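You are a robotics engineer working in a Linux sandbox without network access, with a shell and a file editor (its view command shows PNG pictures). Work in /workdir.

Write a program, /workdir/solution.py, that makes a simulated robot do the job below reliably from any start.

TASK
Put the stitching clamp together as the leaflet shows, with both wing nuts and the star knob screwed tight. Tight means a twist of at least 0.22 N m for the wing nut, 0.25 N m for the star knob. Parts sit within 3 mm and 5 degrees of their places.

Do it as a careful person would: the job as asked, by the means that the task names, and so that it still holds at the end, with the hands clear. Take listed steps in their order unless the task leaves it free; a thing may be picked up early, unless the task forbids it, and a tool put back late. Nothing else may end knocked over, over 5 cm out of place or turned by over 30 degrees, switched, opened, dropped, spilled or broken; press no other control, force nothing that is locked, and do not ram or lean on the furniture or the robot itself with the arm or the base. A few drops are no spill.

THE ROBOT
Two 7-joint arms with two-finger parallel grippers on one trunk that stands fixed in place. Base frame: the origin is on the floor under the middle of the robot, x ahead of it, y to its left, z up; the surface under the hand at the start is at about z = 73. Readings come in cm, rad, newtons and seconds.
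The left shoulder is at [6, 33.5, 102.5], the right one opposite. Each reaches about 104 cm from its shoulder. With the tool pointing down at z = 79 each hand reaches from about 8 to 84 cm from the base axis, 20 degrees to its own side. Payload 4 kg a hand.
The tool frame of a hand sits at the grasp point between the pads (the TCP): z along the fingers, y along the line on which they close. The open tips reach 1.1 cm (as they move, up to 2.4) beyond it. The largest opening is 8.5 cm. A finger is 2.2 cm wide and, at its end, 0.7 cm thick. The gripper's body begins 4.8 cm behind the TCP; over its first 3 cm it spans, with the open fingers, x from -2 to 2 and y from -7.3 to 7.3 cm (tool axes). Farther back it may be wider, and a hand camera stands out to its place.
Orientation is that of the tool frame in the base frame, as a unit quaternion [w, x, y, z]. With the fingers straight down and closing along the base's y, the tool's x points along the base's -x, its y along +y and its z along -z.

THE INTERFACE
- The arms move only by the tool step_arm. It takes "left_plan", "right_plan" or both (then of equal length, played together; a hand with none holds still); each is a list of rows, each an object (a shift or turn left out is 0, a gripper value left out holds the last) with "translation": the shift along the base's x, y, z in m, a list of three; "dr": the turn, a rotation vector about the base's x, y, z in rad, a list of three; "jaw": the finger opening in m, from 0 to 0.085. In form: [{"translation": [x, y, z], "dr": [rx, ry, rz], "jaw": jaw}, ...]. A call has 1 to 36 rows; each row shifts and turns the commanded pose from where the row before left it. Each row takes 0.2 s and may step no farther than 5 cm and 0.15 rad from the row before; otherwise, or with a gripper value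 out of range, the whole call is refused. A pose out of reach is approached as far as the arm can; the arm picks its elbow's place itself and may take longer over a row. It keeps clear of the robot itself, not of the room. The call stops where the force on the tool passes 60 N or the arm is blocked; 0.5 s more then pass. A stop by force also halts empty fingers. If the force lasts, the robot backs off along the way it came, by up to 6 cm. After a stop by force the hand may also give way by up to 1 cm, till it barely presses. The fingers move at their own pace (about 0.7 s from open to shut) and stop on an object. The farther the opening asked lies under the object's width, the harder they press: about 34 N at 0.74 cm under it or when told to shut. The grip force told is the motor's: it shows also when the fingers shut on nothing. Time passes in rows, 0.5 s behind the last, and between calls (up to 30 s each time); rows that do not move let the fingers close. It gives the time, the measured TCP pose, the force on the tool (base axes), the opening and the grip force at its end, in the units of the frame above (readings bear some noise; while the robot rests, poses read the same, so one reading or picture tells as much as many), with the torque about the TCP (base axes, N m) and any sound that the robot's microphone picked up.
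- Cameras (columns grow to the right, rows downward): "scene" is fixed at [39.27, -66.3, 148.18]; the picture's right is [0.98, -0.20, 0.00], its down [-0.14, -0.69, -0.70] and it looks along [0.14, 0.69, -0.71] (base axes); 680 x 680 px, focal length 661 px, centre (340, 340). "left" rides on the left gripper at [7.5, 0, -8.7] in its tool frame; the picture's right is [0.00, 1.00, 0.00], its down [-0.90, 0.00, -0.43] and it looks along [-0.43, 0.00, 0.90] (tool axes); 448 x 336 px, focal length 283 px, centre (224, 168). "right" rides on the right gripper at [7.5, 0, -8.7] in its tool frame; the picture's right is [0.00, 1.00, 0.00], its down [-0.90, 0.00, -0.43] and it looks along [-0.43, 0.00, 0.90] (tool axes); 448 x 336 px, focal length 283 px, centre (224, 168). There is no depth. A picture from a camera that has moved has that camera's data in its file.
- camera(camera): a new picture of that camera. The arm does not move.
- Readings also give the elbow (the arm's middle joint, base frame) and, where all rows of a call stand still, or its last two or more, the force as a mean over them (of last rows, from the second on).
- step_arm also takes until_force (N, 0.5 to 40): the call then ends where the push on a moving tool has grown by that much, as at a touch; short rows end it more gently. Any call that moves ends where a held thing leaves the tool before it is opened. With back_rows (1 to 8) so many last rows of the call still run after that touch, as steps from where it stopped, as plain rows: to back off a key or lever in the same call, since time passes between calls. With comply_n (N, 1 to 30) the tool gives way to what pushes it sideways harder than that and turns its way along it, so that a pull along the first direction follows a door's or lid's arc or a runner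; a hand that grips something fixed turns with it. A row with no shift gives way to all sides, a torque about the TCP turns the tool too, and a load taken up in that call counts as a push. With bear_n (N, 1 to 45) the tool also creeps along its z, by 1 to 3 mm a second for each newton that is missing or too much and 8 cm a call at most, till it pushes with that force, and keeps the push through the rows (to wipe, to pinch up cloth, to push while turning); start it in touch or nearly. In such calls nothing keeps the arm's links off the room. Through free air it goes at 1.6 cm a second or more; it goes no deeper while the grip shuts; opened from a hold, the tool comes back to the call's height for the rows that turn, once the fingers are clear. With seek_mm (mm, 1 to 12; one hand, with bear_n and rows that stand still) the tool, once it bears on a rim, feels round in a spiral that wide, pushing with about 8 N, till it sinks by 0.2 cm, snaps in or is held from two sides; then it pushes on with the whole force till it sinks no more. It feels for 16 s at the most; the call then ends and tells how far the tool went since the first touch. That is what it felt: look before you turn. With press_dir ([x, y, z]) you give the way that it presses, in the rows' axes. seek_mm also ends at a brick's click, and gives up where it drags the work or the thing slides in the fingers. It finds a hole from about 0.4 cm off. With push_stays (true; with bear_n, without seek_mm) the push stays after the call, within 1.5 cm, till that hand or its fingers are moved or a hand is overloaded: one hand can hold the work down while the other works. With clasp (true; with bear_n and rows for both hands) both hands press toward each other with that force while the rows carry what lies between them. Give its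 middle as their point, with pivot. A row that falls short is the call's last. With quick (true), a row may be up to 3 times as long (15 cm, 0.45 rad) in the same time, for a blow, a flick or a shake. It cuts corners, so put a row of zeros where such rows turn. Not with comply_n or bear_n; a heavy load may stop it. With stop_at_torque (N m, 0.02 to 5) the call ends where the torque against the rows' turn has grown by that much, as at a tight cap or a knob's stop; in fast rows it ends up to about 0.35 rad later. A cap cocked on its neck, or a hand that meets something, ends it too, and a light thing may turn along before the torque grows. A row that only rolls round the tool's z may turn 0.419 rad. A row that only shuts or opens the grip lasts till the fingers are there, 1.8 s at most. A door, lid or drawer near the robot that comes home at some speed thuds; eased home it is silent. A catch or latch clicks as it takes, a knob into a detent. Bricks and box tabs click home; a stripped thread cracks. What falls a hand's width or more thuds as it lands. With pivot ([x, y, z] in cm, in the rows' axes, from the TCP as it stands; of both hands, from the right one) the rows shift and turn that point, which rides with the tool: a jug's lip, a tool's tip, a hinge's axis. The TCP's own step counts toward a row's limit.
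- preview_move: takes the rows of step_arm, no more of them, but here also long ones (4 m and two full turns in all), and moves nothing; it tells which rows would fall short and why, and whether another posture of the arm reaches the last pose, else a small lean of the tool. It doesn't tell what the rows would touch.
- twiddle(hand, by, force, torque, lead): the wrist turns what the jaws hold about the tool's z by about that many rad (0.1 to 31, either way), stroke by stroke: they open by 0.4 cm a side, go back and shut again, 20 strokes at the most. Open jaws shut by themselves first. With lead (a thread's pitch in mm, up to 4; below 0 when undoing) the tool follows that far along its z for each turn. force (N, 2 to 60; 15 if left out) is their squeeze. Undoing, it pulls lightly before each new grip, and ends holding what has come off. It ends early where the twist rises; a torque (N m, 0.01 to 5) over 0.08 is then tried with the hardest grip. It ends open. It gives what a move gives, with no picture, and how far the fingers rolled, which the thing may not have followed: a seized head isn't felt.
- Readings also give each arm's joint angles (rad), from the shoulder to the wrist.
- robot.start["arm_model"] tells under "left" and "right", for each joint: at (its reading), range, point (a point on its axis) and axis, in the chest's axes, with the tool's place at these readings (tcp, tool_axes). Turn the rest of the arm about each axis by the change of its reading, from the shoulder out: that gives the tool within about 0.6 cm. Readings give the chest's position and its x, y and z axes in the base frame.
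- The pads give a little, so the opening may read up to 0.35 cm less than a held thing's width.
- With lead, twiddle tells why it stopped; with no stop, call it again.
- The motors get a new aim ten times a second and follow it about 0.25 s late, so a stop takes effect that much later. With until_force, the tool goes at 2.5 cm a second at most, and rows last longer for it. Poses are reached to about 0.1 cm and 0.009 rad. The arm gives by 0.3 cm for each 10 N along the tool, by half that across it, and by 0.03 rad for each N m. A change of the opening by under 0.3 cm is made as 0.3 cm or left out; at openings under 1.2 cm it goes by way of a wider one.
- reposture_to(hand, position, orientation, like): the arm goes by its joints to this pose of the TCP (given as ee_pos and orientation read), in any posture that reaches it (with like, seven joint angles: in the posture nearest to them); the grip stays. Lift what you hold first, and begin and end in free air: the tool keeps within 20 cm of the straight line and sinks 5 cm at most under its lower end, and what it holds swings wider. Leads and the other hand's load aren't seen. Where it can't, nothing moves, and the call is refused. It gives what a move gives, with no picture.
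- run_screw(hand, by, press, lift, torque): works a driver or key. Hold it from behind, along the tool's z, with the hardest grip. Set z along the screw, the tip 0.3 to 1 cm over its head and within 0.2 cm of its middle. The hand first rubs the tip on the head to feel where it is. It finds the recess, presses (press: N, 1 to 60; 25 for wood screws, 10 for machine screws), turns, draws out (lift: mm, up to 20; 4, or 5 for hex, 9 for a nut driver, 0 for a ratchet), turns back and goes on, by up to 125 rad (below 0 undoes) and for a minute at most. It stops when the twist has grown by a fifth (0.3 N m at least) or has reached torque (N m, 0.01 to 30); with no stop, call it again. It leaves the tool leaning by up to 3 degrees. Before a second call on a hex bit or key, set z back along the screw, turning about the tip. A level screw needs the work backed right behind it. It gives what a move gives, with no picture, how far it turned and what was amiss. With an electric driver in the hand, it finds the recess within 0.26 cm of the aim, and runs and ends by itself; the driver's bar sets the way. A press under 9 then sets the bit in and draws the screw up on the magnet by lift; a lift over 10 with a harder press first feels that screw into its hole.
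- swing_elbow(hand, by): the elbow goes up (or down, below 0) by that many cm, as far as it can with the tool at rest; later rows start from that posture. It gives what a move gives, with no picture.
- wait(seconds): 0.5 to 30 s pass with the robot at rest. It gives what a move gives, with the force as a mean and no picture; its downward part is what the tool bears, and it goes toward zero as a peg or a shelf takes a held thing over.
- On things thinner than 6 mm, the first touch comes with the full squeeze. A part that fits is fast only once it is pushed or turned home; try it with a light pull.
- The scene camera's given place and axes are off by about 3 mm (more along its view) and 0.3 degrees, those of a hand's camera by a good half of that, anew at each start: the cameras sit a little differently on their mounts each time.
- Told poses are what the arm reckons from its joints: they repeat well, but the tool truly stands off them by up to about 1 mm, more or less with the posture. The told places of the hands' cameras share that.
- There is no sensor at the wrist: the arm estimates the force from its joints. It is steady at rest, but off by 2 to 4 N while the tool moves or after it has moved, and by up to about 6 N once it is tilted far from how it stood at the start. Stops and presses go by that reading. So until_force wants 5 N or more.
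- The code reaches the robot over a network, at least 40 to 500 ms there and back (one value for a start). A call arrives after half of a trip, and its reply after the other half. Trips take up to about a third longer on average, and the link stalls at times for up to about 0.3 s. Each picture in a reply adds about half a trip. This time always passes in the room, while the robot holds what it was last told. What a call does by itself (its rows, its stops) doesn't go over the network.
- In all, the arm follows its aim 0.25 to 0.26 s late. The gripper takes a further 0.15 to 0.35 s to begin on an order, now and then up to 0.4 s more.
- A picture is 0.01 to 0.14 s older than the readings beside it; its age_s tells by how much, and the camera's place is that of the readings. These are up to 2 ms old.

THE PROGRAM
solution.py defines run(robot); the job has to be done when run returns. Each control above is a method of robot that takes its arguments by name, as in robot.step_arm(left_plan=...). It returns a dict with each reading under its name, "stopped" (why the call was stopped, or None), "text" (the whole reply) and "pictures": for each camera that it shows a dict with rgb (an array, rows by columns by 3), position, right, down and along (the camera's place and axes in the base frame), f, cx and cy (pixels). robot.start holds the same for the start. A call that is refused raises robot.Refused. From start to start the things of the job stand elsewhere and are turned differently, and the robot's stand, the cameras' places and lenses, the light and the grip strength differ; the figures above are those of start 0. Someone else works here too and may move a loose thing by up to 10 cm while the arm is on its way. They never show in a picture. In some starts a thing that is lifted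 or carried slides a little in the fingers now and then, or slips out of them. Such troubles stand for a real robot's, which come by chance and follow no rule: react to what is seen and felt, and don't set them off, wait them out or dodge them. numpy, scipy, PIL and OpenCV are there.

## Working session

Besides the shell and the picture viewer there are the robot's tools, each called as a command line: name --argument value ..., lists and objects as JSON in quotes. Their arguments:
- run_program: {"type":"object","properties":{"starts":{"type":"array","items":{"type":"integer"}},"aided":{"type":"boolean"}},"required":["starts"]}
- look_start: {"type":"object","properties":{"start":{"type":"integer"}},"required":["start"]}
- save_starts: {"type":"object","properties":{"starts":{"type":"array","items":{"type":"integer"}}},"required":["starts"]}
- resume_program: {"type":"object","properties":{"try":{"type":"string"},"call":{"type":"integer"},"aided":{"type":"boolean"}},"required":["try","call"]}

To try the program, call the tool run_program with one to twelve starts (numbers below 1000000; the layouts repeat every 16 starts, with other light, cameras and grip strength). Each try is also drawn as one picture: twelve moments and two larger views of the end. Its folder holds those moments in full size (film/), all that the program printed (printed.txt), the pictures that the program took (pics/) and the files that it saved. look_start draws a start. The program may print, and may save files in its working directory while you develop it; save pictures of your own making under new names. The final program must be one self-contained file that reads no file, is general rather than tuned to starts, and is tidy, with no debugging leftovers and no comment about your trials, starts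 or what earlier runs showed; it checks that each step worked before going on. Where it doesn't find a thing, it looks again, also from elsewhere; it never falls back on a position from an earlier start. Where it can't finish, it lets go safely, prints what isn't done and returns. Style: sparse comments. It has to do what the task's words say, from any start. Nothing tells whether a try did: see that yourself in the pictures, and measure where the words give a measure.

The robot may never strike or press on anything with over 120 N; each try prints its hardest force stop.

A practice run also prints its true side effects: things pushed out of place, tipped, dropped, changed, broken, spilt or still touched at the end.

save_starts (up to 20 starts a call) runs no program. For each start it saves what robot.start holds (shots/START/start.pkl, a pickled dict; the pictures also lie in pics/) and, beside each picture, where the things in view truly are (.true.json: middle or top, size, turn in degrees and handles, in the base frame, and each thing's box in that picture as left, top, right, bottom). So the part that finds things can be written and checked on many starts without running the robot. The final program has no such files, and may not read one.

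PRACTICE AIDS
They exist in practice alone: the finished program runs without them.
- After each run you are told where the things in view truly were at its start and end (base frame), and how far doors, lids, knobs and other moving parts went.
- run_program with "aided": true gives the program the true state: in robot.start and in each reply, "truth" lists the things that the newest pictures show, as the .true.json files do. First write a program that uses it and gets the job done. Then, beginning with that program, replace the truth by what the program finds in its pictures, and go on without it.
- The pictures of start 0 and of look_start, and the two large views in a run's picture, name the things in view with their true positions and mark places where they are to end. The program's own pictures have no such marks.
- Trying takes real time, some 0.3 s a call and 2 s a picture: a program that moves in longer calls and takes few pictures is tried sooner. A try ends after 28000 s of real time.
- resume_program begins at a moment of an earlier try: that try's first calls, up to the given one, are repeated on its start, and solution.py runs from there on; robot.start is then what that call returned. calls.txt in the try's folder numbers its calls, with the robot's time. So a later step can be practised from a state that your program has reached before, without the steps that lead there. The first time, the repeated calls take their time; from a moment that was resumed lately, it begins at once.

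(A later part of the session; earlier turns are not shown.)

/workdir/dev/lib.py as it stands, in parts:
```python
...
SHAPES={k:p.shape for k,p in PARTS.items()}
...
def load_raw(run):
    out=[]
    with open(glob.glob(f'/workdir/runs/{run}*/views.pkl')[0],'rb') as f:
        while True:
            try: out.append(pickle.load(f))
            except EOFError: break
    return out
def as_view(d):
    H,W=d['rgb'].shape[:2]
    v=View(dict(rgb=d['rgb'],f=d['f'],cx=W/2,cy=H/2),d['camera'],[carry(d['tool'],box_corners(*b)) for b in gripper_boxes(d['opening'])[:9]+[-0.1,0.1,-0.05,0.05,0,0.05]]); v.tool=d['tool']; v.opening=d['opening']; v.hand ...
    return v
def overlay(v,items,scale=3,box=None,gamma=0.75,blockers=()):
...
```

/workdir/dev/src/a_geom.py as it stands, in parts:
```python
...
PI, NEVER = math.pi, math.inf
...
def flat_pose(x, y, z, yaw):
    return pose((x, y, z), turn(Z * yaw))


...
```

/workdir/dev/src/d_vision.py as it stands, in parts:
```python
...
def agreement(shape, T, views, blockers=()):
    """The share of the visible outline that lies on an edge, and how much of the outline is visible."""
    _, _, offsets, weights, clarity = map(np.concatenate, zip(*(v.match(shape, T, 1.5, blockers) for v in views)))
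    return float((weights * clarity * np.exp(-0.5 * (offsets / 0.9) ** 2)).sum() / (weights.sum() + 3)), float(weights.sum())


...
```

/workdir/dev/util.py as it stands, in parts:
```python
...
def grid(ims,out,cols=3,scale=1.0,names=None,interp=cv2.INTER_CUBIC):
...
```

```bash
cd /workdir; cat dev/src/h_room.py dev/src/dev_log.py
```

```text
# ---------------------------------------------------------------- knowing the table and moving over it

class Workplace:
    """Where the board, the leaflet, the clamp and the loose parts are."""

    def __init__(self, robot):
        self.hands = [Hand(robot, name) for name in ("left", "right")]
        self.board = find_board([View(p, told_camera(p)) for p in robot.start["pictures"].values()])[0]
        self.leaflet, self.base, self.holder = None, None, None
        self.things, self.fitted, self.clamp = [], [], BOLTED_JAW

    def clamp_with(self, *more):
        fitted, shape = [*self.fitted, *more], Shape(BOLTED_JAW.shape.step).add(BOLTED_JAW.shape, np.eye(4))
        for part, T in fitted:
            shape.add(part.shape, T, 0.3)
        face = DRILLED_JAW.face._replace(height=6.9) if DRILLED_JAW in dict(fitted) else BOLTED_JAW.face
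        return replace(BOLTED_JAW, shape=shape.done(), face=face)

    def add_to_clamp(self, part, seat):
        self.fitted.append((part, seat))
        self.things = [t for t in self.things if norm(t.T[:3, 3] - (self.base @ seat)[:3, 3]) > 2]
        self.clamp = self.clamp_with()

    def due(self):
        """The step that is under way, as a list."""
        return STEPS[len(self.fitted):][:1] if self.base is not None else []

    def bodies(self, without=None):
        bodies = [body for t in self.things if t is not without for body in t.part.shape.at(t.T)]
        if self.leaflet is not None:
            bodies += [self.leaflet, *BOARD.at(self.board), *(carry(self.board, corners) for corners in FIXTURES)]
        if self.base is not None:
            bodies += self.clamp.shape.at(self.base)
        if self.holder:
            bodies += [carry(self.holder.tool, box_corners(*box)) for box in gripper_boxes(self.holder.opening)]
        return bodies

    def blockers(self, point, without=None):
        return [half_spaces(body) for body in self.bodies(without)
                if body[:, 2].max() > point[2] - 0.6 and norm(point - np.clip(point, body.min(0), body.max(0))) < 7]

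    def travel(self, hand, goal, opening=None):
        """Up, across and down, no higher than need be."""
        unchecked = [body for part, seat in self.due() if not hand.load
                     for z in (0, entry_height(part, seat)) for body in part.shape.at(self.base @ seat @ pose(Z * z))]
        relief, start = Relief(self.bodies() + unchecked), hand.aim
        cloud = gripper_cloud(min(math.ceil(max(hand.opening, opening or 0)), WIDEST)) * [1, 1, 1, 0] + [0, 0, 0, 1]
        if hand.load:
            cloud = np.vstack([cloud, cloud_of(hand.load.part, hand.load.held)])

        def clear(T):
            return (24.8 < hand.posture(T).span < 72.8 and relief.gap(T, cloud, 2) > 0
                    and carry(T, cloud[:, :3])[:, 2].min() > BOARD_TOP + 4)

        homeward = pose(hand.shoulder + 42 * unit((start[:3, 3] - hand.shoulder) * [1, 1, 0]) - 8 * Z, start[:3, :3])
        for via, rise in itertools.product(((), (homeward,)), (0, 1.5, 3, 5, 7, 10, 14, 19, 25)):
            height = min(start[2, 3], goal[2, 3]) + rise
            stops = [raised_to(T, height) for T in (start, *via, goal)]
            if all(clear(T) for T in hand.path(stops, 2.0) if T[2, 3] > height - 0.01):
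                return hand.go(*stops, goal, opening=opening)
        raise Trouble(f"the {hand.name} arm has no clear way")

    def park(self, hand):
        if not hand.parked:
            self.travel(hand, hand.upright_at((28, 52 * hand.side, 98), -1.5 * hand.side), WIDEST)
            hand.settle_elbow()
            hand.parked = True

    def use(self, hand):
        for other in self.hands:
            if other is not hand and other is not self.holder:
                self.park(other)

    def viewpoints(self, hand, point, height, relief, blockers):
        outward = unit((point - hand.shoulder) * [1, 1, 0])
        for (out, up), roll in itertools.product(((0, 0), (-4, 0), (4, 0), (-8, 0), (0, 5), (8, 5), (-13, 2)), np.arange(-6, 7) * 0.4):
            T = hand.upright_at(point + outward * out + Z * (height + up), roll)
            camera = T @ hand.mount
            x, y, z = carry(inverse(camera), point)
            if abs(x) < 0.5 * z and -0.42 * z < y < 0.25 * z and not hidden_by(blockers, point[None], camera[:3, 3])[0]:
                cost = hand.strain(T) + relief.tightness(T, gripper_cloud(WIDEST)) + 0.1 * (abs(out) + up) + 0.4 * hand.parked
                if cost < NEVER:
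                    yield cost + 0.05 * abs(roll - hand.roll), roll, T, camera[:3, 3]

    def look_round(self, point, blockers, height=10.5, count=3, hands=None):
        """Close views of a point from several sides."""
        relief, plans = Relief(self.bodies()), []
        for hand in hands or self.hands:
            options, chosen, total = list(self.viewpoints(hand, point, height, relief, blockers)), [], 0
            while options and len(chosen) < count:
                costs = [cost - 0.35 * min([11] + [norm(eye - c[3]) for c in chosen]) for cost, _, _, eye in options]
                total += min(costs)
                chosen.append(options[int(np.argmin(costs))])
            if chosen:
                plans.append((total, hand, sorted(chosen, key=lambda c: c[1], reverse=hand.roll > 0)))
        for _, hand, chosen in sorted(plans, key=lambda plan: plan[0]):
            self.use(hand)
            views = [self.look_from(hand, T) for _, _, T, _ in chosen]
            if any(views):
                return [view for view in views if view]
        raise Trouble("no camera can be brought near")

    def look_from(self, hand, T):
        try:
            self.travel(hand, T, None if hand.load else WIDEST)
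        except Trouble as trouble:
            log("  no look:", trouble)  #DEV
            if not hand.load:
                return None
            raise
        return hand.look()

    def overview(self, ahead):
        """Pictures of the whole board with the cameras looking straight down."""
        views = []
        self.use(None)
        x, y = (46, 0) if self.board is None else self.board[:2, 3]
        for hand in self.hands:
            self.use(hand)
            R = oriented(X * -hand.side * 0.4445, hand.side * PI / 2)
            for forward, out, z in ((-3, 35, 104), (4, 21, 104), (-3, 7, 104), (-3, 18, 118)):
                T = pose(np.array([x + forward + ahead, y + hand.side * out, z]) - R @ MOUNT[:3, 3], R)
                if hand.strain(T) < NEVER and Relief(self.bodies()).gap(T, gripper_cloud(WIDEST), 3) > 0:
                    views.append(self.look_from(hand, T))
        return [view for view in views if view]

    def missing(self):
        """The parts that are neither on the clamp nor known on the table."""
        needed = [part for part, _ in STEPS[len(self.fitted):]]
        return [part for part in dict.fromkeys(needed) if needed.count(part) > sum(t.part is part for t in self.things)]

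    def survey(self, ahead):
        """Finds the board, the clamp and the parts that show plainly; gives the spots where others may lie."""
        views = self.overview(ahead)
        board, share = find_board(views) if views else (None, 0)
        if share < 0.4:
            raise Trouble("the board isn't found")
        covers = [] if self.leaflet is None else [self.leaflet]
        clamps = [self.clamp] + [self.clamp_with(step) for step in self.due() if step[0] is DRILLED_JAW]
        base, clamp = max(((find_large(c, views, board, covers), c) for c in clamps), key=lambda one: one[0].share)
        log("SURVEY board", P(board), round(share, 2), "base", base.T is not None and P(base.T), round(base.share, 2))  #DEV
        if base.share < 0.5:
            raise Trouble("the bolted jaw isn't found")
        earlier = [t for t in self.things if t.part is not STEPS[len(self.fitted)][0]]
        self.board, self.base, self.things = board, flat_pose(*base.T[:2, 3], BOARD_TOP, yaw_of(base.T)), []
        covers += clamp.shape.at(base.T)
        for part in (DRILLED_JAW, SPACER, SHIM, PAD):
            if part in self.missing():
                found = find_large(part, views, board, covers)
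                log("  ", part.name, found.T is not None and P(found.T), round(found.share, 2))  #DEV
                if found.share > 0.55:
                    self.things.append(Thing(part, found.T))
                    covers += part.shape.at(found.T)
        if self.leaflet is None:
            self.leaflet = find_leaflet(views, board, covers + BOARD.at(board))
            log("   leaflet", carry(inverse(board), self.leaflet)[[0, 4], :2].round(1).tolist())  #DEV
        fine, dark = spots(views, board, covers + [self.leaflet] + [carry(board, f) for f in FIXTURES[:5]])
        places = {part: dark if part is KNOB else fine for part in self.missing() if not part.face}
        found = [(recognise(part, views, place, board), part) for part in places for place in places[part]]
        plain = [Thing(part, T) for (T, share, _), part in sorted(found, key=lambda one: -one[0].evidence) if share > 0.66]
        for thing in plain + earlier:
            if thing.part in self.missing() and not self.taken(thing.middle(), 2.2):
                self.things.append(thing)
                log("  ", thing.part.name, P(thing.T), thing in earlier and "kept")  #DEV
        return fine, dark

    def taken(self, place, apart):
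        return any(norm((t.middle() - place)[:2]) < apart for t in self.things if not t.part.face)

    def search(self, fine, dark):
        """Looks closely at the spots for the small parts that are still missing."""
        posts = [carry(self.board, corners.mean(0)) for corners in FIXTURES]
        for kinds, places in (((KNOB,), dark[:3]), ((SPRING, WASHER, NUT), fine)):
            tried = []
            for place in places:
                parts = [part for part in kinds if part in self.missing()]
                known = self.taken(place, 3) or any(norm((place - other)[:2]) < 2.2 for other in posts + tried)
                if parts and not known and len(tried) < 6:
                    tried.append(place)
                    with contextlib.suppress(Trouble):
                        self.examine(place, parts)

    def examine(self, place, parts):
        how = {"span": 1.5, "blockers": self.blockers(place + 0.5 * Z)}
        views = self.look_round(place + 0.5 * Z, how["blockers"])
        found = [(recognise(part, views, place, self.board, **how), part) for part in parts]
        if max(one.share for one, _ in found) < 0.66:
            found = [(identify(part, views, [pose(place)], self.board, **how), part) for part in parts]
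        log("   examine", place.round(1), [(p.name, f.T is not None and P(f.T), round(f.share, 2), round(f.evidence, 1)) for f, p in found])  #DEV
        best, part = max(found, key=lambda one: one[0].share + 0.01 * one[0].evidence)
        if best.share > (0.62 if part is WASHER else 0.53):
            self.things.append(Thing(part, best.T))

    def inspect(self, thing):
        """Finds a loose part's exact pose from close by; gives the views."""
        part, middle = thing.part, thing.middle()
        blockers = self.blockers(middle, thing)
        views = self.look_round(middle, blockers, 10 + 0.2 * np.ptp(part.shape.hull[:, 0]))
        T, share = fit(part.shape, thing.T, views, LEVEL if tilt_of(thing.T) < 0.03 else LEANING, blockers=blockers)
        log("  inspect", part.name, P(T), round(share, 2))  #DEV
        if share < 0.68:
            other = identify(part, views, [pose(middle, T[:3, :3])], self.board, span=2.0, blockers=blockers)
            T, share = other[:2] if other.share > share else (T, share)
            log("  identify", part.name, P(T), round(share, 2))  #DEV
        if share < 0.53:
            raise Trouble(f"the {part.name} isn't where it was")
        thing.T = levelled(part, T)
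        return views

    def refit_base(self, views, *others):
        """Finds the clamp's exact pose, as it is known or with one of the other shapes; gives the pose as seen."""
        def best(guesses):
            fits = [best_fit(clamp.shape, guesses, views, (0.3, 0.3, 0.2, 0.002, 0.002, 0.02)) for clamp in (self.clamp, *others)]
            return max(fits, key=lambda result: result[1])

        base, share = best([self.base])
        if share < 0.62:
            nudges = itertools.product((-1, 0, 1), (-0.7, 0, 0.7), (0,), (-0.04, 0, 0.04))
            base, share = best([self.base @ flat_pose(*nudge) for nudge in nudges])
        log("  base", P(base), round(share, 2))  #DEV
        if share < 0.5:
            raise Trouble("the bolted jaw isn't where it was")
        self.base = flat_pose(*base[:2, 3], (base[2, 3] + BOARD_TOP) / 2, yaw_of(base))
        return base


import pickle, time
np.set_printoptions(precision=3, suppress=True, linewidth=220, legacy="1.25")
LOG = open("log.txt", "w")
KEPT = []
T0 = time.time()
def log(*a):
    print(*a, file=LOG, flush=True)
def P(T):
    return f"[{T[0,3]:.2f} {T[1,3]:.2f} {T[2,3]:.2f} y{math.degrees(yaw_of(T)):.1f} t{math.degrees(tilt_of(T)):.1f}]"
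def log_move(h, rows, options):
    r = h.reply; n = h.name; p = h.posture(h.tool)
    extra = {k: v for k, v in r.items() if not k.startswith(("left", "right", "chest", "stopped")) and k not in ("text", "pictures", "truth", "clock", "stopped")}
    log(f"      {r['clock']:.1f} {n[0]} n{len(rows)} {h.tool[:3,3].round(2)} e{(h.tool[:3,3]-h.aim[:3,3]).round(2)} roll {h.roll:.2f}/{p.yaw-p.middle:.2f} q6 {r[n+'_joint angles'][5]:.2f}/{p.bend:.2f} ez{r[n+'_elbow'][2]:.0f} w{h.opening} {r[n+'_finger_force']} F{np.round(r[n+'_force'],1)} Tz{h.torque}", options or "", (h.stopped or "")[:75], extra or "")
def keep(view, h=None):
    d = dict(rgb=view.rgb, f=view.f, hand=h.name if h else None, camera=view.camera, tool=getattr(view, "tool", None), opening=h.opening if h else None, held=h.load.held if h.load else None, part=h.load.part.name if h.load else None)
    view.number = len(KEPT); KEPT.append(0)
    with open("views.pkl", "ab") as f:
        pickle.dump(d, f)
    log(f"      view {view.number}")
DEV = {}
```

```bash
cd /workdir; cat dev/src/i_job.py; cat dev/lib.py; cat dev/brief.sh
```

```text
# ---------------------------------------------------------------- the job

TIGHT, TWIST_GUARD = 0.42, 0.45


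class Job(Workplace):
    def first_in_reach(self, ways, part, end_of):
        for _, hand, start, grasp, end in ways[:8]:
            self.use(hand)
            tools = (start @ grasp.T, end_of(end) @ settled(grasp))
            if hand.reaches(*(T for tool in tools for T in (shifted(tool, Z * 7), tool, shifted(tool, Z * 7)))):
                log("  way", part.name, round(_, 1), hand.name, "pitch", grasp.pitch, grasp.grip, grasp.opening, P(end_of(end)))  #DEV
                return hand, start, grasp, end
        return None

    def fetch(self, thing, seat):
        """Takes a part so that it can go on its seat, if need be after putting it down elsewhere."""
        part = thing.part
        for _ in range(5):
            views = self.inspect(thing)
            planner = Planner(self.hands, part, Relief(self.bodies(thing)), self.base @ seat)
            way = self.first_in_reach(planner.direct_ways(thing.T), part, lambda yaw: planner.seat @ flat_pose(0, 0, 0, yaw))
            if way:
                hand, thing.T, grasp, yaw = way
                self.pick(hand, thing, grasp, views)
                return hand, seat @ flat_pose(0, 0, 0, yaw)
            self.relay(thing, planner, views)
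        raise Trouble(f"the {part.name} can't be taken")

    def relay(self, thing, planner, views):
        way = self.first_in_reach(planner.relay_ways(thing), thing.part, lambda T: T)
        if not way:
            raise Trouble(f"the {thing.part.name} can't be taken")
        hand, thing.T, grasp, place = way
        self.pick(hand, thing, grasp, views)
        self.put_down(hand, place)
        thing.T = flat_pose(*place[:3, 3], yaw_of(place)) if tilt_of(place) < 0.52 else place
        thing.relays += 1
        self.things.append(thing)

    def make_room(self):
        """Moves small parts away that would be much harder to take beside the finished stack."""
        stack = [body for part, seat in STEPS if part.face for body in part.shape.at(self.base @ seat)]
        for thing in [t for t in self.things if not t.part.face]:
            seat = self.base @ next(seat for part, seat in STEPS if part is thing.part)
            now, later = (Planner(self.hands, thing.part, Relief(self.bodies(thing) + more), seat) for more in ([], stack))
            if (np.abs(carry(inverse(self.base), thing.middle())[:2]) < (22, 10)).all() and later.ease(thing) > now.ease(thing) + 2:
                self.relay(thing, now, self.inspect(thing))

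    def pick(self, hand, thing, grasp, views):
        part, grip = thing.part, grasp.grip
        back = pose(-Z * (2.5 + finger_reach(grip.width) - carry(inverse(grasp.T), part.shape.hull * [abs(grasp.pitch) < 0.1 or not part.face, 1, 1])[:, 2].min()))
        self.travel(hand, thing.T @ grasp.T @ back, grasp.opening)
        last, blockers = hand.look(), self.blockers(thing.middle(), thing)
        spread = np.multiply(LEVEL if tilt_of(thing.T) < 0.03 else LEANING, (1, 1, 1, 1, 1, part.period > 0))
        thing.T, _ = fit(part.shape, thing.T, [*views, last], spread, (3, 2, 1.5), blockers)
        share, length = agreement(part.shape, thing.T, [last], blockers)
        log("  last look", P(thing.T), round(share, 2), round(length))  #DEV
        if share < 0.35 and length > 12:
            raise Trouble(f"the {part.name} has been moved")
        goal = thing.T @ grasp.T
        hand.go(goal @ back @ pose(2 * Z))
        if not hand.move(goal, pace=1, until_force=10) and norm(hand.tool[:3, 3] - goal[:3, 3]) > 0.35:
            raise Trouble(f"the fingers met something beside the {part.name}")
        if grasp.grounded:
            hand.grip(grip.width + 0.8)
            hand.move(goal @ pose(0.5 * Z), pace=0.07, until_force=5)
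        hand.grip(0)
        if abs(hand.opening - grip.width) > 0.25:
            raise Trouble(f"the fingers didn't close on the {part.name}")
        held = inverse(hand.tool) @ thing.T @ flat_pose(0, 0, 0, grip.skew)
        hand.load = Load(part, shifted(held, -Y * held[1, 3]), hand.opening)
        self.things.remove(thing)
        hand.go(shifted(hand.aim, Z), pace=0.5)

    def let_go(self, hand, rise=6.0):
        hand.load = None
        hand.grip(hand.opening + 1.2)
        hand.shift(Z * rise)

    def put_down(self, hand, place):
        part, held, _ = hand.load
        goal = place @ inverse(held)
        self.travel(hand, shifted(goal, Z * 1.5))
        hand.move(shifted(goal, Z * -0.5), pace=0.25, until_force=5)
        if hand.tool[2, 3] > goal[2, 3] + 1:
            raise Trouble(f"the {part.name} can't be put down there")
        hand.shift(Z * 0.1)
        self.let_go(hand)

    def in_hand(self, hand, view):
        """Where the part sits between the fingers, which it may have slid in."""
        part, held, _ = hand.load
        how = {"axes": view.tool[:3, :3], "reaches": (3, 2, 1.5)}
        T, share = fit(part.shape, view.tool @ held, [view], (0.05, 0.02, 0.01, 0.005, 0.005, 0.03), **how)
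        pads = Z * (finger_reach(hand.opening) - 1)
        guesses = [view.tool @ shifted(turned(held, pads, Y * pitch), (x, 0, z))
                   for x, z, pitch in itertools.product((-0.6, -0.3, 0, 0.3, 0.6), (0, 0.3, 0.6), (-0.12, 0, 0.12))]
        slid, better = best_fit(part.shape, guesses, [view], (0.2, 0.02, 0.15, 0.005, 0.04, 0.03), **how)
        log("  held", P(inverse(held) @ inverse(view.tool) @ T), round(share, 2), "slid", P(inverse(held) @ inverse(view.tool) @ slid), round(better, 2))  #DEV
        return inverse(view.tool) @ (slid if better > share + 0.1 else T)

    def sight(self, hand, seat):
        """Looks past the held part at the clamp from two sides; gives the tool's pose with the part on its seat."""
        part, held, _ = hand.load
        goal, relief, views, seen = self.base @ seat @ inverse(held), Relief(self.bodies()), [], []
        hover = shifted(goal, Z * (max(entry_height(part, seat), 2) + 1.5 - part.shape.hull[:, 2].min()))
        aside, ahead = (7, 1) if part.face and part is not PAD else (4, -2.5)
        nearer = math.copysign(1, (hand.aim - hover)[:3, 3] @ hover[:3, 1])
        for sign in (nearer, -nearer):
            options = [shifted(hover, (hover[:3, 1] * sign * aside * share + hover[:3, 0] * ahead) * [1, 1, 0]) for share in (1, 0.6, 0.2)]
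            for T in [*options, hover]:
                if T is hover or hand.strain(T) + relief.tightness(T, gripper_cloud(round(hand.opening))) < 3:
                    views.append(self.look_from(hand, T))
                    seen.append(self.in_hand(hand, views[-1]))
                    break
        gone = (seen[0] - seen[1])[:3, 3]
        held = shifted(seen[1], gone / 2) if norm(gone) < 0.1 else seen[1]
        hand.load = hand.load._replace(held=held)
        for view in views:
            view.fingers = view.fingers + [half_spaces(body) for body in part.shape.at(view.tool @ held)]
        self.refit_base(views)
        return self.base @ seat @ inverse(held)

    def feel_in(self, hand, entry, enough):
        """Lowers the part onto the pins or bolts, rubbing it round in widening circles till it sinks."""
        hand.shift(Z * (entry - 0.55 - hand.tool[2, 3]), pace=0.12, until_force=5)
        touch, at = hand.tool[2, 3], np.zeros(3)
        log("  touch depth", round(entry - touch, 2))  #DEV
        if entry - touch > enough:
            return True
        for radius in (0.12, 0.18, 0.24, 0.3):
            ring = at_height(circle(radius, 10), -0.2)
            hand.play([(step, STILL[1]) for step in np.diff([at, *ring], axis=0)])
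            at = ring[-1]
            log("  circle", radius, "sank", round(touch - hand.tool[2, 3], 2))  #DEV
            if touch - hand.tool[2, 3] > 0.11:
                hand.shift((hand.tool - hand.aim)[:3, 3] * [1, 1, 0])
                return True
        return False

    def put_on(self, hand, seat):
        part = hand.load.part
        entry = entry_height(part, seat)
        for _ in range(3):
            goal = self.sight(hand, seat)
            hover = shifted(goal, Z * (entry + 1.3 - part.shape.hull[:, 2].min()))
            self.travel(hand, hover)
            hand.home_in(shifted(goal, Z * (entry + 0.3)), hand.load.held[:3, 3])
            entered = self.feel_in(hand, goal[2, 3] + entry, 0.18)
            if entered and part.threaded:
                self.start_thread(hand)
            elif entered:
                hand.move(pose([*hand.aim[:2, 3], goal[2, 3] - 0.3], hand.aim[:3, :3]), pace=0.4, until_force=10)
            left = hand.tool[2, 3] - goal[2, 3]
            log("  left to go", round(left, 2))  #DEV
            if left < np.clip(entry - 0.5, 0.24, 0.8) or entered and part.threaded:
                return self.let_go(hand, entry + 4.5)
            hand.go(raised_to(hand.aim, hover[2, 3]), pace=1.5)
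        raise Trouble(f"the {part.name} doesn't go on")

    def start_thread(self, hand):
        hand.shift(Z * -0.15)
        axis = (hand.aim @ hand.load.held)[:3, 3]
        poses = [shifted(turned(hand.aim, axis, -Z * a), -Z * a * THREAD_PITCH / (2 * PI)) for a in np.linspace(0, Planner.SCREW_START, 29)]
        hand.play(steps_between(poses), stop_at_torque=TWIST_GUARD)

    def look_at_seat(self, part, seat, hands=None):
        """The part's pose on its pins or bolt, in the bolted jaw's frame; None if it isn't there."""
        entry = entry_height(part, seat)
        views = self.look_round(carry(self.base @ seat, Z * part.shape.hull[:, 2].max()), (), 9, 2, hands)
        base = self.refit_base(views, *([self.clamp_with((part, seat))] if part.face else []))
        heights = np.append(np.arange(0, entry, 0.4 if part.threaded else 1), entry)
        yaws = np.arange(0, part.period, 0.26) if part.threaded else (0,)
        guesses = [base @ seat @ flat_pose(0, 0, z, yaw) for z in heights for yaw in yaws]
        T, share = best_fit(part.shape, guesses, views, (0.1, 0.1, 0.2, 0.01, 0.01, 0.2 if part.threaded else 0.03),
                            reaches=(4, 2.5, 1.5), blockers=[half_spaces(body) for body in self.clamp.shape.at(base)])
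        T = inverse(base) @ T
        log("  on seat", part.name, P(inverse(seat) @ T), round(share, 2))  #DEV
        return T if share > 0.5 and T[2, 3] > seat[2, 3] - 0.25 else None

    def hold_clamp(self, seat):
        """One hand grips an end of the clamp; gives the other hand, which is to turn the nut or knob."""
        relief, ways = Relief(self.bodies()), []
        for (holder, turner), (end, x, z), lean in itertools.product((self.hands, self.hands[::-1]), ((1, 13.5, 6.6), (-1, -12, 7)), (0.7, 0.5)):
            hold = self.base @ pose((x, 0, z), oriented(Y * end * lean, PI * (end < 0)))
            sweep = [turner.upright_at(carry(self.base @ seat, 3 * Z), roll) for roll in (-1.6, -0.8, 0, 0.8, 1.6)]
            cost = max(turner.strain(T) + relief.tightness(shifted(T, Z), gripper_cloud(5)) for T in sweep)
            crossed = (hold[1, 3] - sweep[0][1, 3]) * holder.side < 0
            if abs(x - seat[0, 3]) > 15:
                ways.append((cost + holder.strain(hold) + relief.tightness(hold, gripper_cloud(7)) - lean + 10 * crossed, holder, turner, hold))
        for cost, holder, turner, hold in sorted(ways, key=lambda way: way[0]):
            log("  hold", holder.name, round(cost, 1))  #DEV
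            if cost < NEVER:
                self.use(holder)
                if holder.reaches(shifted(hold, 6 * Z), hold):
                    self.travel(holder, shifted(hold, 6 * Z), 7.0)
                    holder.move(hold, pace=1, until_force=10)
                    holder.grip(0)
                    if abs(holder.opening - 5) > 0.3:
                        raise Trouble("the clamp isn't gripped")
                    self.holder = holder
                    return turner
        raise Trouble("the clamp can't be held")

    def screw_home(self, hand, part, T, seat):
        """Turns the nut or knob by half turns, and gently once it bears. True if it ends tight."""
        grip, wide = part.grips[0], 2 * part.shape.hull[:, 0].max() + 0.85
        above = grip.tips + 0.25 + finger_reach(grip.width)
        point, lowest = carry(self.base, [seat[0, 3], 0, T[2, 3] + above]), self.base[2, 3] + seat[2, 3] + above
        end = hand.posture(pose(point, DOWN)).middle - PI / 2
        start = pose(point, oriented(np.zeros(3), end + PI - (end + PI - yaw_of(self.base @ T)) % part.period))

        def roll(angle, sink=0.0):
            count = math.ceil(abs(angle) / 0.41)
            return [(-Z * sink / count, hand.aim[:3, 2] * angle / count)] * count

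        self.travel(hand, shifted(start, 3 * Z), wide)
        hand.home_in(shifted(start, 2.5 * Z))
        if not hand.shift(-2.5 * Z, pace=1, until_force=10) and hand.tool[2, 3] > point[2] + 0.3:
            raise Trouble(f"the fingers met the {part.name}")
        hand.grip(0)
        to_go, press, twists = (T[2, 3] - seat[2, 3]) / THREAD_PITCH * 2 * PI + 6 * PI, 0.12, None
        to_go = min(to_go, DEV.get("turn", NEVER))  #DEV
        while to_go > 0:
            if hand.posture(hand.aim).yaw < end + 0.06:
                hand.play([(*STILL, wide)] + roll(-PI) + [(*STILL, 0)])
            if not grip.width - 0.4 < hand.opening < wide - 0.3:
                raise Trouble(f"the {part.name} isn't gripped")
            angle = min(hand.posture(hand.aim).yaw - end, PI if twists is None else 0.13)
            sink = np.clip(hand.aim[2, 3] - lowest, 0, angle * THREAD_PITCH / (2 * PI) + press)
            to_go, press = to_go - angle, 0
            if twists is None:
                through = hand.play(roll(angle, sink), stop_at_torque=TWIST_GUARD)
                if through and hand.torque - np.median([0, *hand.idle_torques]) < 0.25:
                    hand.idle_torques.append(hand.torque)
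                else:
                    twists = []
                continue
            hand.play(roll(angle) + [STILL])
            twists.append(hand.torque - np.median([0, *hand.idle_torques]))
            log("  twist", round(twists[-1], 2), round(np.mean(twists[-4:]), 2), hand.opening)  #DEV
            if len(twists) > 3 and np.mean(twists[-4:]) > TIGHT:
                return True
            if len(twists) > 5 and np.mean(twists[-6:]) < 0.05:
                twists = None
        return False

    def tighten(self, part, seat):
        """Gives the nut's or knob's pose once it is tight on its washer."""
        hand, tight = self.hold_clamp(seat), False
        for _ in range(4):
            T = self.look_at_seat(part, seat, [hand])
            if T is None:
                raise Trouble(f"the {part.name} isn't on its bolt")
            if tight and T[2, 3] < seat[2, 3] + 0.25:
                self.free_hands()
                return T
            tight = self.screw_home(hand, part, T, seat)
            self.let_go(hand)
            if "turn" in DEV:  #DEV
                self.free_hands()  #DEV
                return T  #DEV
        raise Trouble(f"the {part.name} doesn't come tight")

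    def free_hands(self):
        """Puts down what is held, lets go of the clamp and takes both hands away."""
        for hand in sorted(self.hands, key=lambda h: h is self.holder):
            if hand.load:
                self.unload(hand)
            elif not hand.parked and hand.opening < WIDEST - 0.5:
                self.let_go(hand)
            if hand is self.holder:
                self.holder = None
            self.park(hand)

    def unload(self, hand):
        part, held, width = hand.load
        planner = Planner(self.hands, part, Relief(self.bodies()), self.base)
        grasp = Grasp(inverse(held), part.grips[0]._replace(width=round(width, 1), spare=1), 0, round(width + 1.5), 0)
        pitch = math.atan2(held[0, 2], -held[2, 2])
        ways = sorted(planner.set_downs(hand, grasp, float(np.clip(pitch, -0.75, 0.75))), key=lambda way: way[0])
        for _, place in ways[:30:10]:
            try:
                return self.put_down(hand, place)
            except Trouble:
                if not hand.load:
                    return None
        hand.shift(-15 * Z, pace=0.5, until_force=5)
        return self.let_go(hand)

    def carry_out(self, part, seat, attempt):
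        T = None
        if attempt or part in self.missing():
            self.free_hands()
            places = self.survey((0, 0, 7, -7, 4, 0)[attempt])
            T = self.look_at_seat(part, seat) if attempt else None
            if T is None:
                self.search(*places)
        if part is SPACER and attempt < 2 and T is None:
            self.make_room()
        if T is None or not (part.threaded or sits_on(seat, T, part)):
            if T is not None:
                self.things = [t for t in self.things if t.part is not part or not part.face] + [Thing(part, self.base @ T)]
            things = [thing for thing in self.things if thing.part is part]
            if not things:
                raise Trouble(f"the {part.name} isn't found")
            self.put_on(*self.fetch(things[attempt // 2 % len(things) if T is None else -1], seat))
            if not part.threaded and not sits_on(seat, self.look_at_seat(part, seat), part):
                raise Trouble(f"the {part.name} doesn't sit on its place")
        self.add_to_clamp(part, self.tighten(part, seat) if part.threaded else seat)


def sits_on(seat, T, part):
    if T is None:
        return False
    off = inverse(seat) @ T
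    return norm(off[:3, 3]) < 0.28 and tilt_of(off) < 0.08 and (not part.period or abs(yaw_of(off)) < 0.08)


def run(robot):
    job = Job(robot)
    for part, seat in STEPS[:DEV.get("steps", 11)]:  #DEV
    #FINAL for part, seat in STEPS:
        for attempt in range(6):
            try:
                log("STEP", part.name, attempt)  #DEV
                job.carry_out(part, seat, attempt)
                break
            except (Trouble, robot.Refused) as trouble:
                print(f"{part.name}: {trouble}")
                log("TROUBLE", trouble)  #DEV
        else:
            print("Not done:", ", ".join(part.name for part, _ in STEPS[len(job.fitted):]))
            break
    with contextlib.suppress(Trouble):
        job.free_hands()
    log("END", len(job.fitted), "real", round(time.time() - T0))  #DEV
"""offline helpers"""
import glob,pickle,sys,types
for _f in sorted(glob.glob('/workdir/dev/src/[a-z]_*.py')): exec(compile(open(_f).read(),_f,'exec'))
sys.path.insert(0,'/workdir/dev')
from util import grid
np.set_printoptions(precision=3,suppress=True,linewidth=200)
PARTS={p.name:p for p in (BOLTED_JAW,DRILLED_JAW,PAD,SPACER,SHIM,SPRING,WASHER,NUT,KNOB)}
SHAPES={k:p.shape for k,p in PARTS.items()}
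def log(*a): print(*a)
def keep(*v): pass
def P(T):
    return f"[{T[0,3]:.2f} {T[1,3]:.2f} {T[2,3]:.2f} y{math.degrees(yaw_of(T)):.1f} t{math.degrees(tilt_of(T)):.1f}]"
def load_raw(run):
    out=[]
    with open(glob.glob(f'/workdir/runs/{run}*/views.pkl')[0],'rb') as f:
        while True:
            try: out.append(pickle.load(f))
            except EOFError: break
    return out
def as_view(d):
    H,W=d['rgb'].shape[:2]
    v=View(dict(rgb=d['rgb'],f=d['f'],cx=W/2,cy=H/2),d['camera'],[carry(d['tool'],box_corners(*b)) for b in gripper_boxes(d['opening'])[:9]+[-0.1,0.1,-0.05,0.05,0,0.05]]); v.tool=d['tool']; v.opening=d['opening']; v.hand=d['hand']
    return v
def overlay(v,items,scale=3,box=None,gamma=0.75,blockers=()):
    im=cv2.resize((255*(v.rgb/255.)**gamma).astype('u1'),None,fx=scale,fy=scale,interpolation=cv2.INTER_CUBIC)
    allp=[]
    for k,(sh,T) in enumerate(items):
        sh=SHAPES[sh] if isinstance(sh,str) else sh
        uv=(v.outline(sh,T,blockers)[1]+.5)*scale-.5
        for u in uv:
            cv2.circle(im,(int(u[0]+.5),int(u[1]+.5)),0 if scale<3 else 1,[(255,0,0),(255,0,255),(0,255,255),(255,255,0)][k%4],-1)
        allp.append(uv)
    if box:
        c=allp[0].mean(0) if len(allp[0]) else np.array(im.shape[1::-1])/2
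        x=int(np.clip(c[0]-box/2,0,im.shape[1]-box)); y=int(np.clip(c[1]-box/2,0,im.shape[0]-box)); im=im[y:y+box,x:x+box]
    return im
TRUE={'bolted clamp jaw':'bolted jaw','drilled clamp jaw':'drilled jaw','jaw pad':'jaw pad','spacer block':'spacer','leather shim':'shim','clamp spring':'spring','clamp washer':'washer','wing nut':'wing nut','star knob':'star knob','stitching clamp work board':'board','stitching clamp leaflet':'leaflet'}
def survey_set(n):
    folder=glob.glob(f'/workdir/runs/0[01][09]_start{n}')[0]
    meta=pickle.load(open(folder+'/meta.pkl','rb'))
    V=[as_view(d) for d in load_raw(folder.split('/')[-1]+'/../'+folder.split('/')[-1][:-0 or None])] if False else []
    with open(folder+'/views.pkl','rb') as f:
        while True:
            try: V.append(as_view(pickle.load(f)))
            except EOFError: break
    things={}
    for t in meta['things']: things.setdefault(TRUE[t['name']],[]).append(t)
    return V,meta['tags'],things,meta
DEV = {}
#!/bin/bash
# one line per step
for d in "$@"; do echo "== $d"; python3 - "$d" <<'P'
import sys,re
out=[];t=''
for l in open(f'/workdir/runs/{sys.argv[1]}/log.txt'):
    s=l.strip()
    if l.startswith('      '):
        if not s.startswith('view'): t=s.split()[0]
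        if 'stopped' in s and 'until_force' not in s: out[-1]+=' !'+s[s.index('stopped'):][:60]
        continue
    if s.startswith('STEP'): out.append(f'{t} {s[5:]}:')
    elif s.startswith('way'): w=s.split(); i=w.index('pitch'); out[-1]+=f" way({w[i-2]},{w[i-1][0]},p{w[i+1]},{re.search(r'yaw=([-0-9.]+)',s).group(1)[:4]})"
    elif s.startswith('inspect'): out[-1]+=' i'+s.split()[-1]+(s.split()[-2][:-1] if float(s.split()[-2][1:-1])>2 else '')
    elif s.startswith('identify'): out[-1]+=' id'+s.split()[-1]+s.split()[-2][:-1]
    elif s.startswith('last look'): out[-1]+=' ll'+s.split()[-2]
    elif s.startswith('touch'): out[-1]+=' d'+s.split()[-1]
    elif s.startswith('circle'): out[-1]+=' c'+s.split()[-1]
    elif s.startswith('left to'): out[-1]+=' L'+s.split()[-1]
    elif s.startswith('on seat'): out[-1]+=' S'+s[s.index('['):]
    elif s.startswith('base'): out[-1]+=' b'+s.split()[-1]
    elif s.startswith('twist'): out[-1]+=' '+s.split()[1]
    elif s.startswith('examine'): out[-1]+=' EX'+re.sub(r'\s+',' ',s[7:]).replace("'","")
    elif s.startswith(('TROUBLE','END','no look','Trace')): out[-1]+='\n     '+s
    elif s.startswith('preview') and 'every row' not in s: out[-1]+=' PV:'+s[8:70]
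print('\n'.join(out))
P
done
```

```bash
cd /workdir; dev/brief.sh 015_start6 015_start1 015_start5 015_start12 2>&1 | cut -c1-420; grep -n -B12 -A3 "last look.* 0.08 " runs/015_start6/log.txt | cut -c1-220; grep -n -B8 -A3 "last look.* 0.12 " runs/015_start6/log.txt | cut -c1-220
```

```text
== 015_start6
 jaw pad 0: EX [25. 4.2 74.5] [(wing nut, [25.55 4.36 74.26 y115.0 t122.5], 0.57, 3.5)] i0.88 way(1.1,l,p0.0,0) ll0.85 b0.89 d0.29 L0.06 b0.86 S[-0.00 -0.02 -0.01 y0.8 t0.8] 0.79
128.8 spacer 0: i0.78t18.8 way(4.1,l,p0.0,0) ll0.84 i0.65 id0.77t1.7 way(1.6,r,p0.0,0) ll0.12
     TROUBLE the spacer has been moved
184.1 spacer 1: b0.83 S[0.07 -0.18 6.44 y0.0 t0.1] 0.27 i0.73 way(1.5,r,p0.0,0) ll0.69 b0.83 d0.47 L-0.06 b0.82 S[0.06 0.04 -0.06 y0.1 t0.2] 0.76
285.4 shim 0: i0.88 way(1.1,l,p0.0,0) ll0.84 b0.71 d0.53 L0.51 b0.85 S[0.01 0.06 0.05 y0.1 t0.9] 0.85
334.0 spring 0: i0.8 way(1.3,r,p0.0,0) ll0.48 b0.73 d0.57 L-0.0 b0.77 S[0.02 0.08 0.01 y0.0 t0.2] 0.63
391.7 drilled jaw 0: i0.81 way(1.0,l,p0.0,0) ll0.08
     TROUBLE the drilled jaw has been moved
411.7 drilled jaw 1: b0.34
     TROUBLE the bolted jaw isn't where it was
479.6 drilled jaw 2:
     TROUBLE the bolted jaw isn't found
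519.0 drilled jaw 3: b0.34
     TROUBLE the bolted jaw isn't where it was
614.5 drilled jaw 4:
     TROUBLE the bolted jaw isn't found
657.1 drilled jaw 5:
     TROUBLE the bolted jaw isn't found
     END 4 real 1189
== 015_start1
 jaw pad 0: EX [ 52.8 -33.5 74.5] [(star knob, [53.81 -32.51 73.53 y37.0 t47.1], 0.78, 8.4)] i0.84 way(1.1,l,p0.0,0) ll0.77 !stopped in row 6 (left hand): the held thing left the tool; 
     no look: the jaw pad slipped out of the fingers
== 015_start5
 jaw pad 0: EX [ 61.7 -10. 74.5] [(spring, [61.01 -9.90 74.45 y-2.9 t0.0], 0.68, 3.4), (wing nut, [61.04 -9.91 74.50 y151.3 t0.0], 0.41, 1.6)] EX [31.1 -6.6 74.5] [(wing nut, [31.88 -6.44 73.29 y29.5 t32.6], 0.77, 6.3)] i0.82 way(1.3,r,p0.0,0) ll0.83 !stopped in row 15 (right hand): the held thing left the tool
     no look: the jaw pad slipped out of the fingers
== 015_start12
 jaw pad 0: EX [ 36.1 -28. 74.5] [(star knob, [36.77 -27.15 73.66 y-3.5 t46.9], 0.76, 7.9)] i0.7 way(1.2,l,p0.0,0) ll0.82 b0.74 d0.48 L-0.12 b0.75 S[-0.07 0.01 0.03 y-0.2 t0.9] 0.75
105.8 spacer 0: i0.69 way(3.4,l,p0.5,0) ll0.59 b0.89 d0.61 L-0.19 b0.85 S[0.04 -0.00 0.00 y-0.1 t0.4] 0.79
161.8 shim 0: i0.92 way(2.2,r,p0.25,0) ll0.88 b0.84 d0.5 L0.42 b0.84 S[-0.02 -0.04 0.02 y-0.0 t0.3] 0.91
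221.8 spring 0: i0.75 way(1.8,r,p0.0,0) ll0.76 b0.75 d0.51 L5.54 b0.76 d0.61 L5.49 b0.73 d0.6 L5.52
     TROUBLE the spring doesn't go on
279.9 spring 1:
     TROUBLE the bolted jaw isn't found
319.7 spring 2:
     TROUBLE the bolted jaw isn't found
372.3 spring 3:
     TROUBLE the bolted jaw isn't found
423.3 spring 4:
     TROUBLE the bolted jaw isn't found
476.4 spring 5:
     TROUBLE the bolted jaw isn't found
     END 3 real 672
284-      view 61
285-      396.9 r n6 [35.5  10.56 93.08] e[-0.03 -0.03 -0.07] roll 0.28/0.80 q6 1.33/1.15 ez131 w8.51 0.0 F[0.9 0.2 0.7] Tz0.05   
286-      view 62
287-      399.6 r n5 [33.28  7.27 93.07] e[-0.03  0.01 -0.08] roll 1.28/2.00 q6 1.41/1.07 ez128 w8.51 0.1 F[0.3 0.1 0.6] Tz-0.08   
288-      view 63
289-  inspect drilled jaw [35.65 10.55 76.89 y-90.0 t0.1] 0.81
290-      405.7 r n21 [ 27.86 -51.96  97.98] e[-0.14  0.04 -0.02] roll 1.55/1.50 q6 1.05/1.06 ez145 w8.51 0.1 F[-0.1 -0.4  0.6] Tz0.01   
291-      408.5 r n0 [ 28.   -52.04  97.97] e[ 0.   -0.04 -0.03] roll 1.52/1.50 q6 1.05/1.05 ez144 w8.51 0.2 F[-0.2  0.5  0.5] Tz-0.19 reposture  
292-    preview left every row is in reach
293-  way drilled jaw 1.0 left pitch 0.0 Grip(yaw=0, width=5.0, tips=0.1, spare=0.9, cost=0, along=-1, skew=0) 7.0 [46.64 8.45 79.66 y-90.0 t0.0]
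294-      411.7 l n11 [35.65 11.44 83.29] e[-0.01 -0.11  0.04] roll -0.46/-0.94 q6 0.68/0.61 ez138 w7.01 0.0 F[ 0.1 -0.7 -0.2] Tz0.16   
295-      view 64
296:  last look [35.65 10.55 76.90 y-90.0 t0.0] 0.08 142
297-TROUBLE the drilled jaw has been moved
298-STEP drilled jaw 1
299-      413.6 l n2 [35.6  11.52 83.27] e[-0.06 -0.03  0.02] roll -0.46/-0.94 q6 0.67/0.61 ez139 w8.19 0.0 F[-0.2 -0.8 -1.1] Tz0.16   
110-  inspect spacer [42.85 -13.79 74.49 y30.3 t0.1] 0.65
111-  identify spacer [42.84 -13.85 74.31 y30.3 t1.7] 0.77
112-      178.9 l n22 [28.04 52.08 97.93] e[ 0.04  0.08 -0.07] roll -1.55/-1.51 q6 1.06/1.06 ez144 w8.51 0.1 F[-1.2  0.2  0.8] Tz0.27   
113-      180.9 l n0 [28.04 52.04 98.02] e[0.04 0.04 0.02] roll -1.54/-1.51 q6 1.06/1.06 ez145 w8.51 0.1 F[-1.5 -0.3 -0.8] Tz0.19 reposture  
114-    preview right every row is in reach
115-  way spacer 1.6 right pitch 0.0 Grip(yaw=0, width=5.0, tips=1.0, spare=0.9, cost=0.0, along=0, skew=0) 7.0 [46.39 17.88 76.22 y90.1 t0.0]
116-      184.1 r n11 [ 42.64 -13.56  81.9 ] e[-0.06  0.12  0.01] roll -0.12/-0.04 q6 0.65/0.64 ez138 w7.04 0.1 F[0.4 0.  1.3] Tz0.0   
117-      view 26
118:  last look [42.83 -13.86 74.31 y30.3 t1.7] 0.12 195
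119-TROUBLE the spacer has been moved
120-STEP spacer 1
121-      186.0 r n2 [ 42.72 -13.55  81.88] e[ 0.02  0.13 -0.01] roll -0.12/-0.03 q6 0.64/0.64 ez138 w8.26 0.1 F[0.4 0.1 1.2] Tz-0.04   
```

```bash
cd /workdir/dev; export OMP_NUM_THREADS=1 OPENBLAS_NUM_THREADS=1; cat > off16.py <<'E'
from lib import *
R=load_raw('015_start6')
ims=[]
for n,name,T in ((26,'spacer',flat_pose(42.83,-13.86,74.31,math.radians(30.3))),(25,'spacer',flat_pose(42.83,-13.86,74.31,math.radians(30.3))),(64,'drilled jaw',flat_pose(35.65,10.55,76.9,-PI/2)),(63,'drilled jaw',flat_pose(35.65,10.55,76.9,-PI/2))):
    v=as_view(R[n]); ims.append(overlay(v,[(name,T)],2)); print(n,v.grain,agreement(SHAPES[name],T,[v]), R[n]['tool'][:3,3])
cv2.imwrite('/workdir/v/a.png',grid(ims,2)[...,::-1])
E
python3 off16.py; cat util.py | head -30
```

```text
26 1.0522255897521973 (0.2197309848802883, 195.9064051367851) [ 42.739 -13.539  81.872]
25 0.7531449794769287 (0.8031570723382419, 230.38053671661567) [ 42.768 -13.779  88.406]
64 0.9696571826934814 (0.08126214300769465, 141.5900039552996) [35.572 11.468 83.245]
63 0.8835257291793823 (0.8002521676385597, 324.4465133088302) [33.295  7.265 93.058]
import pickle,numpy as np,cv2
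np.set_printoptions(precision=3,suppress=True,linewidth=200)
def grid(ims,out,cols=3,scale=1.0,names=None,interp=cv2.INTER_CUBIC):
    ims=[cv2.resize(np.ascontiguousarray(i),None,fx=scale,fy=scale,interpolation=interp if scale>=1 else cv2.INTER_AREA) for i in ims]
    ims=[np.dstack([i]*3) if i.ndim==2 else i for i in ims]
    H=max(i.shape[0] for i in ims);W=max(i.shape[1] for i in ims)
    rows=(len(ims)+cols-1)//cols
    M=np.zeros((rows*H,cols*W,3),np.uint8)
    for k,im in enumerate(ims):
        if names: cv2.putText(im,str(names[k]),(3,12),0,0.42,(255,255,0),1)
        M[k//cols*H:k//cols*H+im.shape[0],k%cols*W:k%cols*W+im.shape[1]]=im
    cv2.imwrite(out,M[...,::-1])
def proj(pic,P):
    d=np.asarray(P,float)-pic['position']; z=d@pic['along']
    return np.stack([pic['f']*(d@pic['right'])/z+pic['cx']-0.5,pic['f']*(d@pic['down'])/z+pic['cy']-0.5],-1)
def rect(pic,o,eu,ev,ur,vr,ppc=40,ticks=True):
    u=np.arange(ur[0],ur[1],1/ppc); v=np.arange(vr[1],vr[0],-1/ppc)
    P=np.array(o,float)+u[None,:,None]*np.array(eu,float)+v[:,None,None]*np.array(ev,float)
    m=proj(pic,P).astype(np.float32)
    im=cv2.remap(pic['rgb'],m[...,0],m[...,1],cv2.INTER_CUBIC)
    if ticks:
        for a in range(int(np.ceil(ur[0])),int(ur[1])+1):
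            x=int((a-ur[0])*ppc); 
            cv2.putText(im,str(a),(x+1,im.shape[0]-3),0,0.35,(255,255,0),1)
            for b in range(int(np.ceil(vr[0])),int(vr[1])+1):
                y=int((vr[1]-b)*ppc); cv2.circle(im,(x,y),1,(255,0,255),-1)
        for b in range(int(np.ceil(vr[0])),int(vr[1])+1):
            cv2.putText(im,str(b),(2,int((vr[1]-b)*ppc)),0,0.35,(255,255,0),1)
    return imTraceback (most recent call last):
  File "/workdir/dev/off16.py", line 6, in <module>
    cv2.imwrite('/workdir/v/a.png',grid(ims,2)[...,::-1])
                                   ~~~~^^^^^^^
  File "/workdir/dev/util.py", line 12, in grid
    cv2.imwrite(out,M[...,::-1])
    ~~~~~~~~~~~^^^^^^^^^^^^^^^^^
cv2.error: OpenCV(4.12.0) :-1: error: (-5:Bad argument) in function 'imwrite'
> Overload resolution failed:
>  - Expected 'filename' to be a str or path-like object
>  - Expected 'filename' to be a str or path-like object
```

View /workdir/v/a.png

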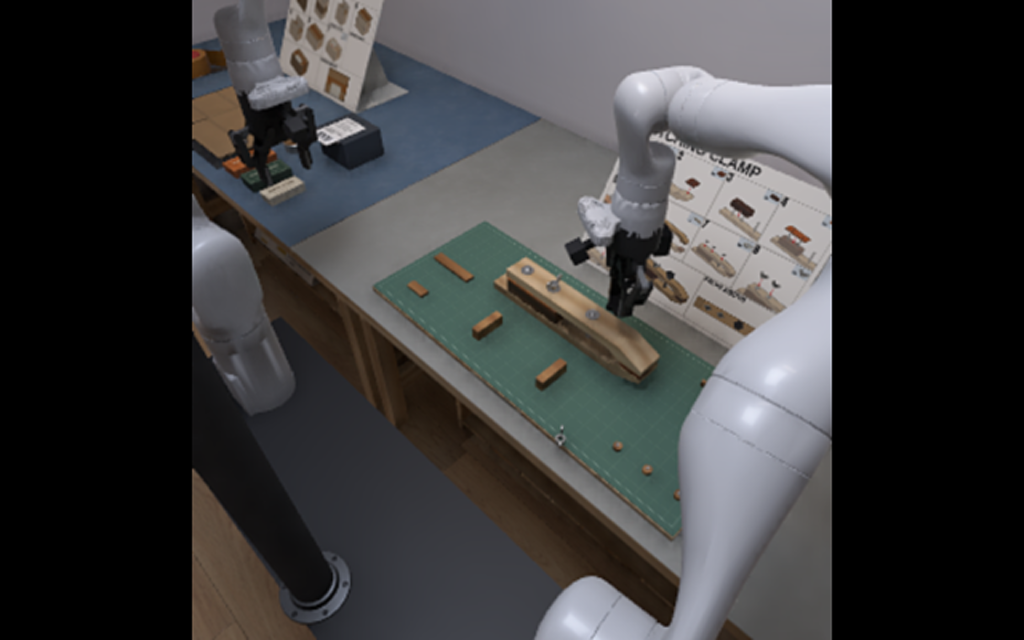

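```bash
cd /workdir/dev; export OMP_NUM_THREADS=1 OPENBLAS_NUM_THREADS=1; sed -i "s#^cv2.imwrite.*#grid(ims,'/workdir/v/a.png',2)#" off16.py; python3 off16.py
```

```text
26 1.0522255897521973 (0.2197309848802883, 195.9064051367851) [ 42.739 -13.539  81.872]
25 0.7531449794769287 (0.8031570723382419, 230.38053671661567) [ 42.768 -13.779  88.406]
64 0.9696571826934814 (0.08126214300769465, 141.5900039552996) [35.572 11.468 83.245]
63 0.8835257291793823 (0.8002521676385597, 324.4465133088302) [33.295  7.265 93.058]
```

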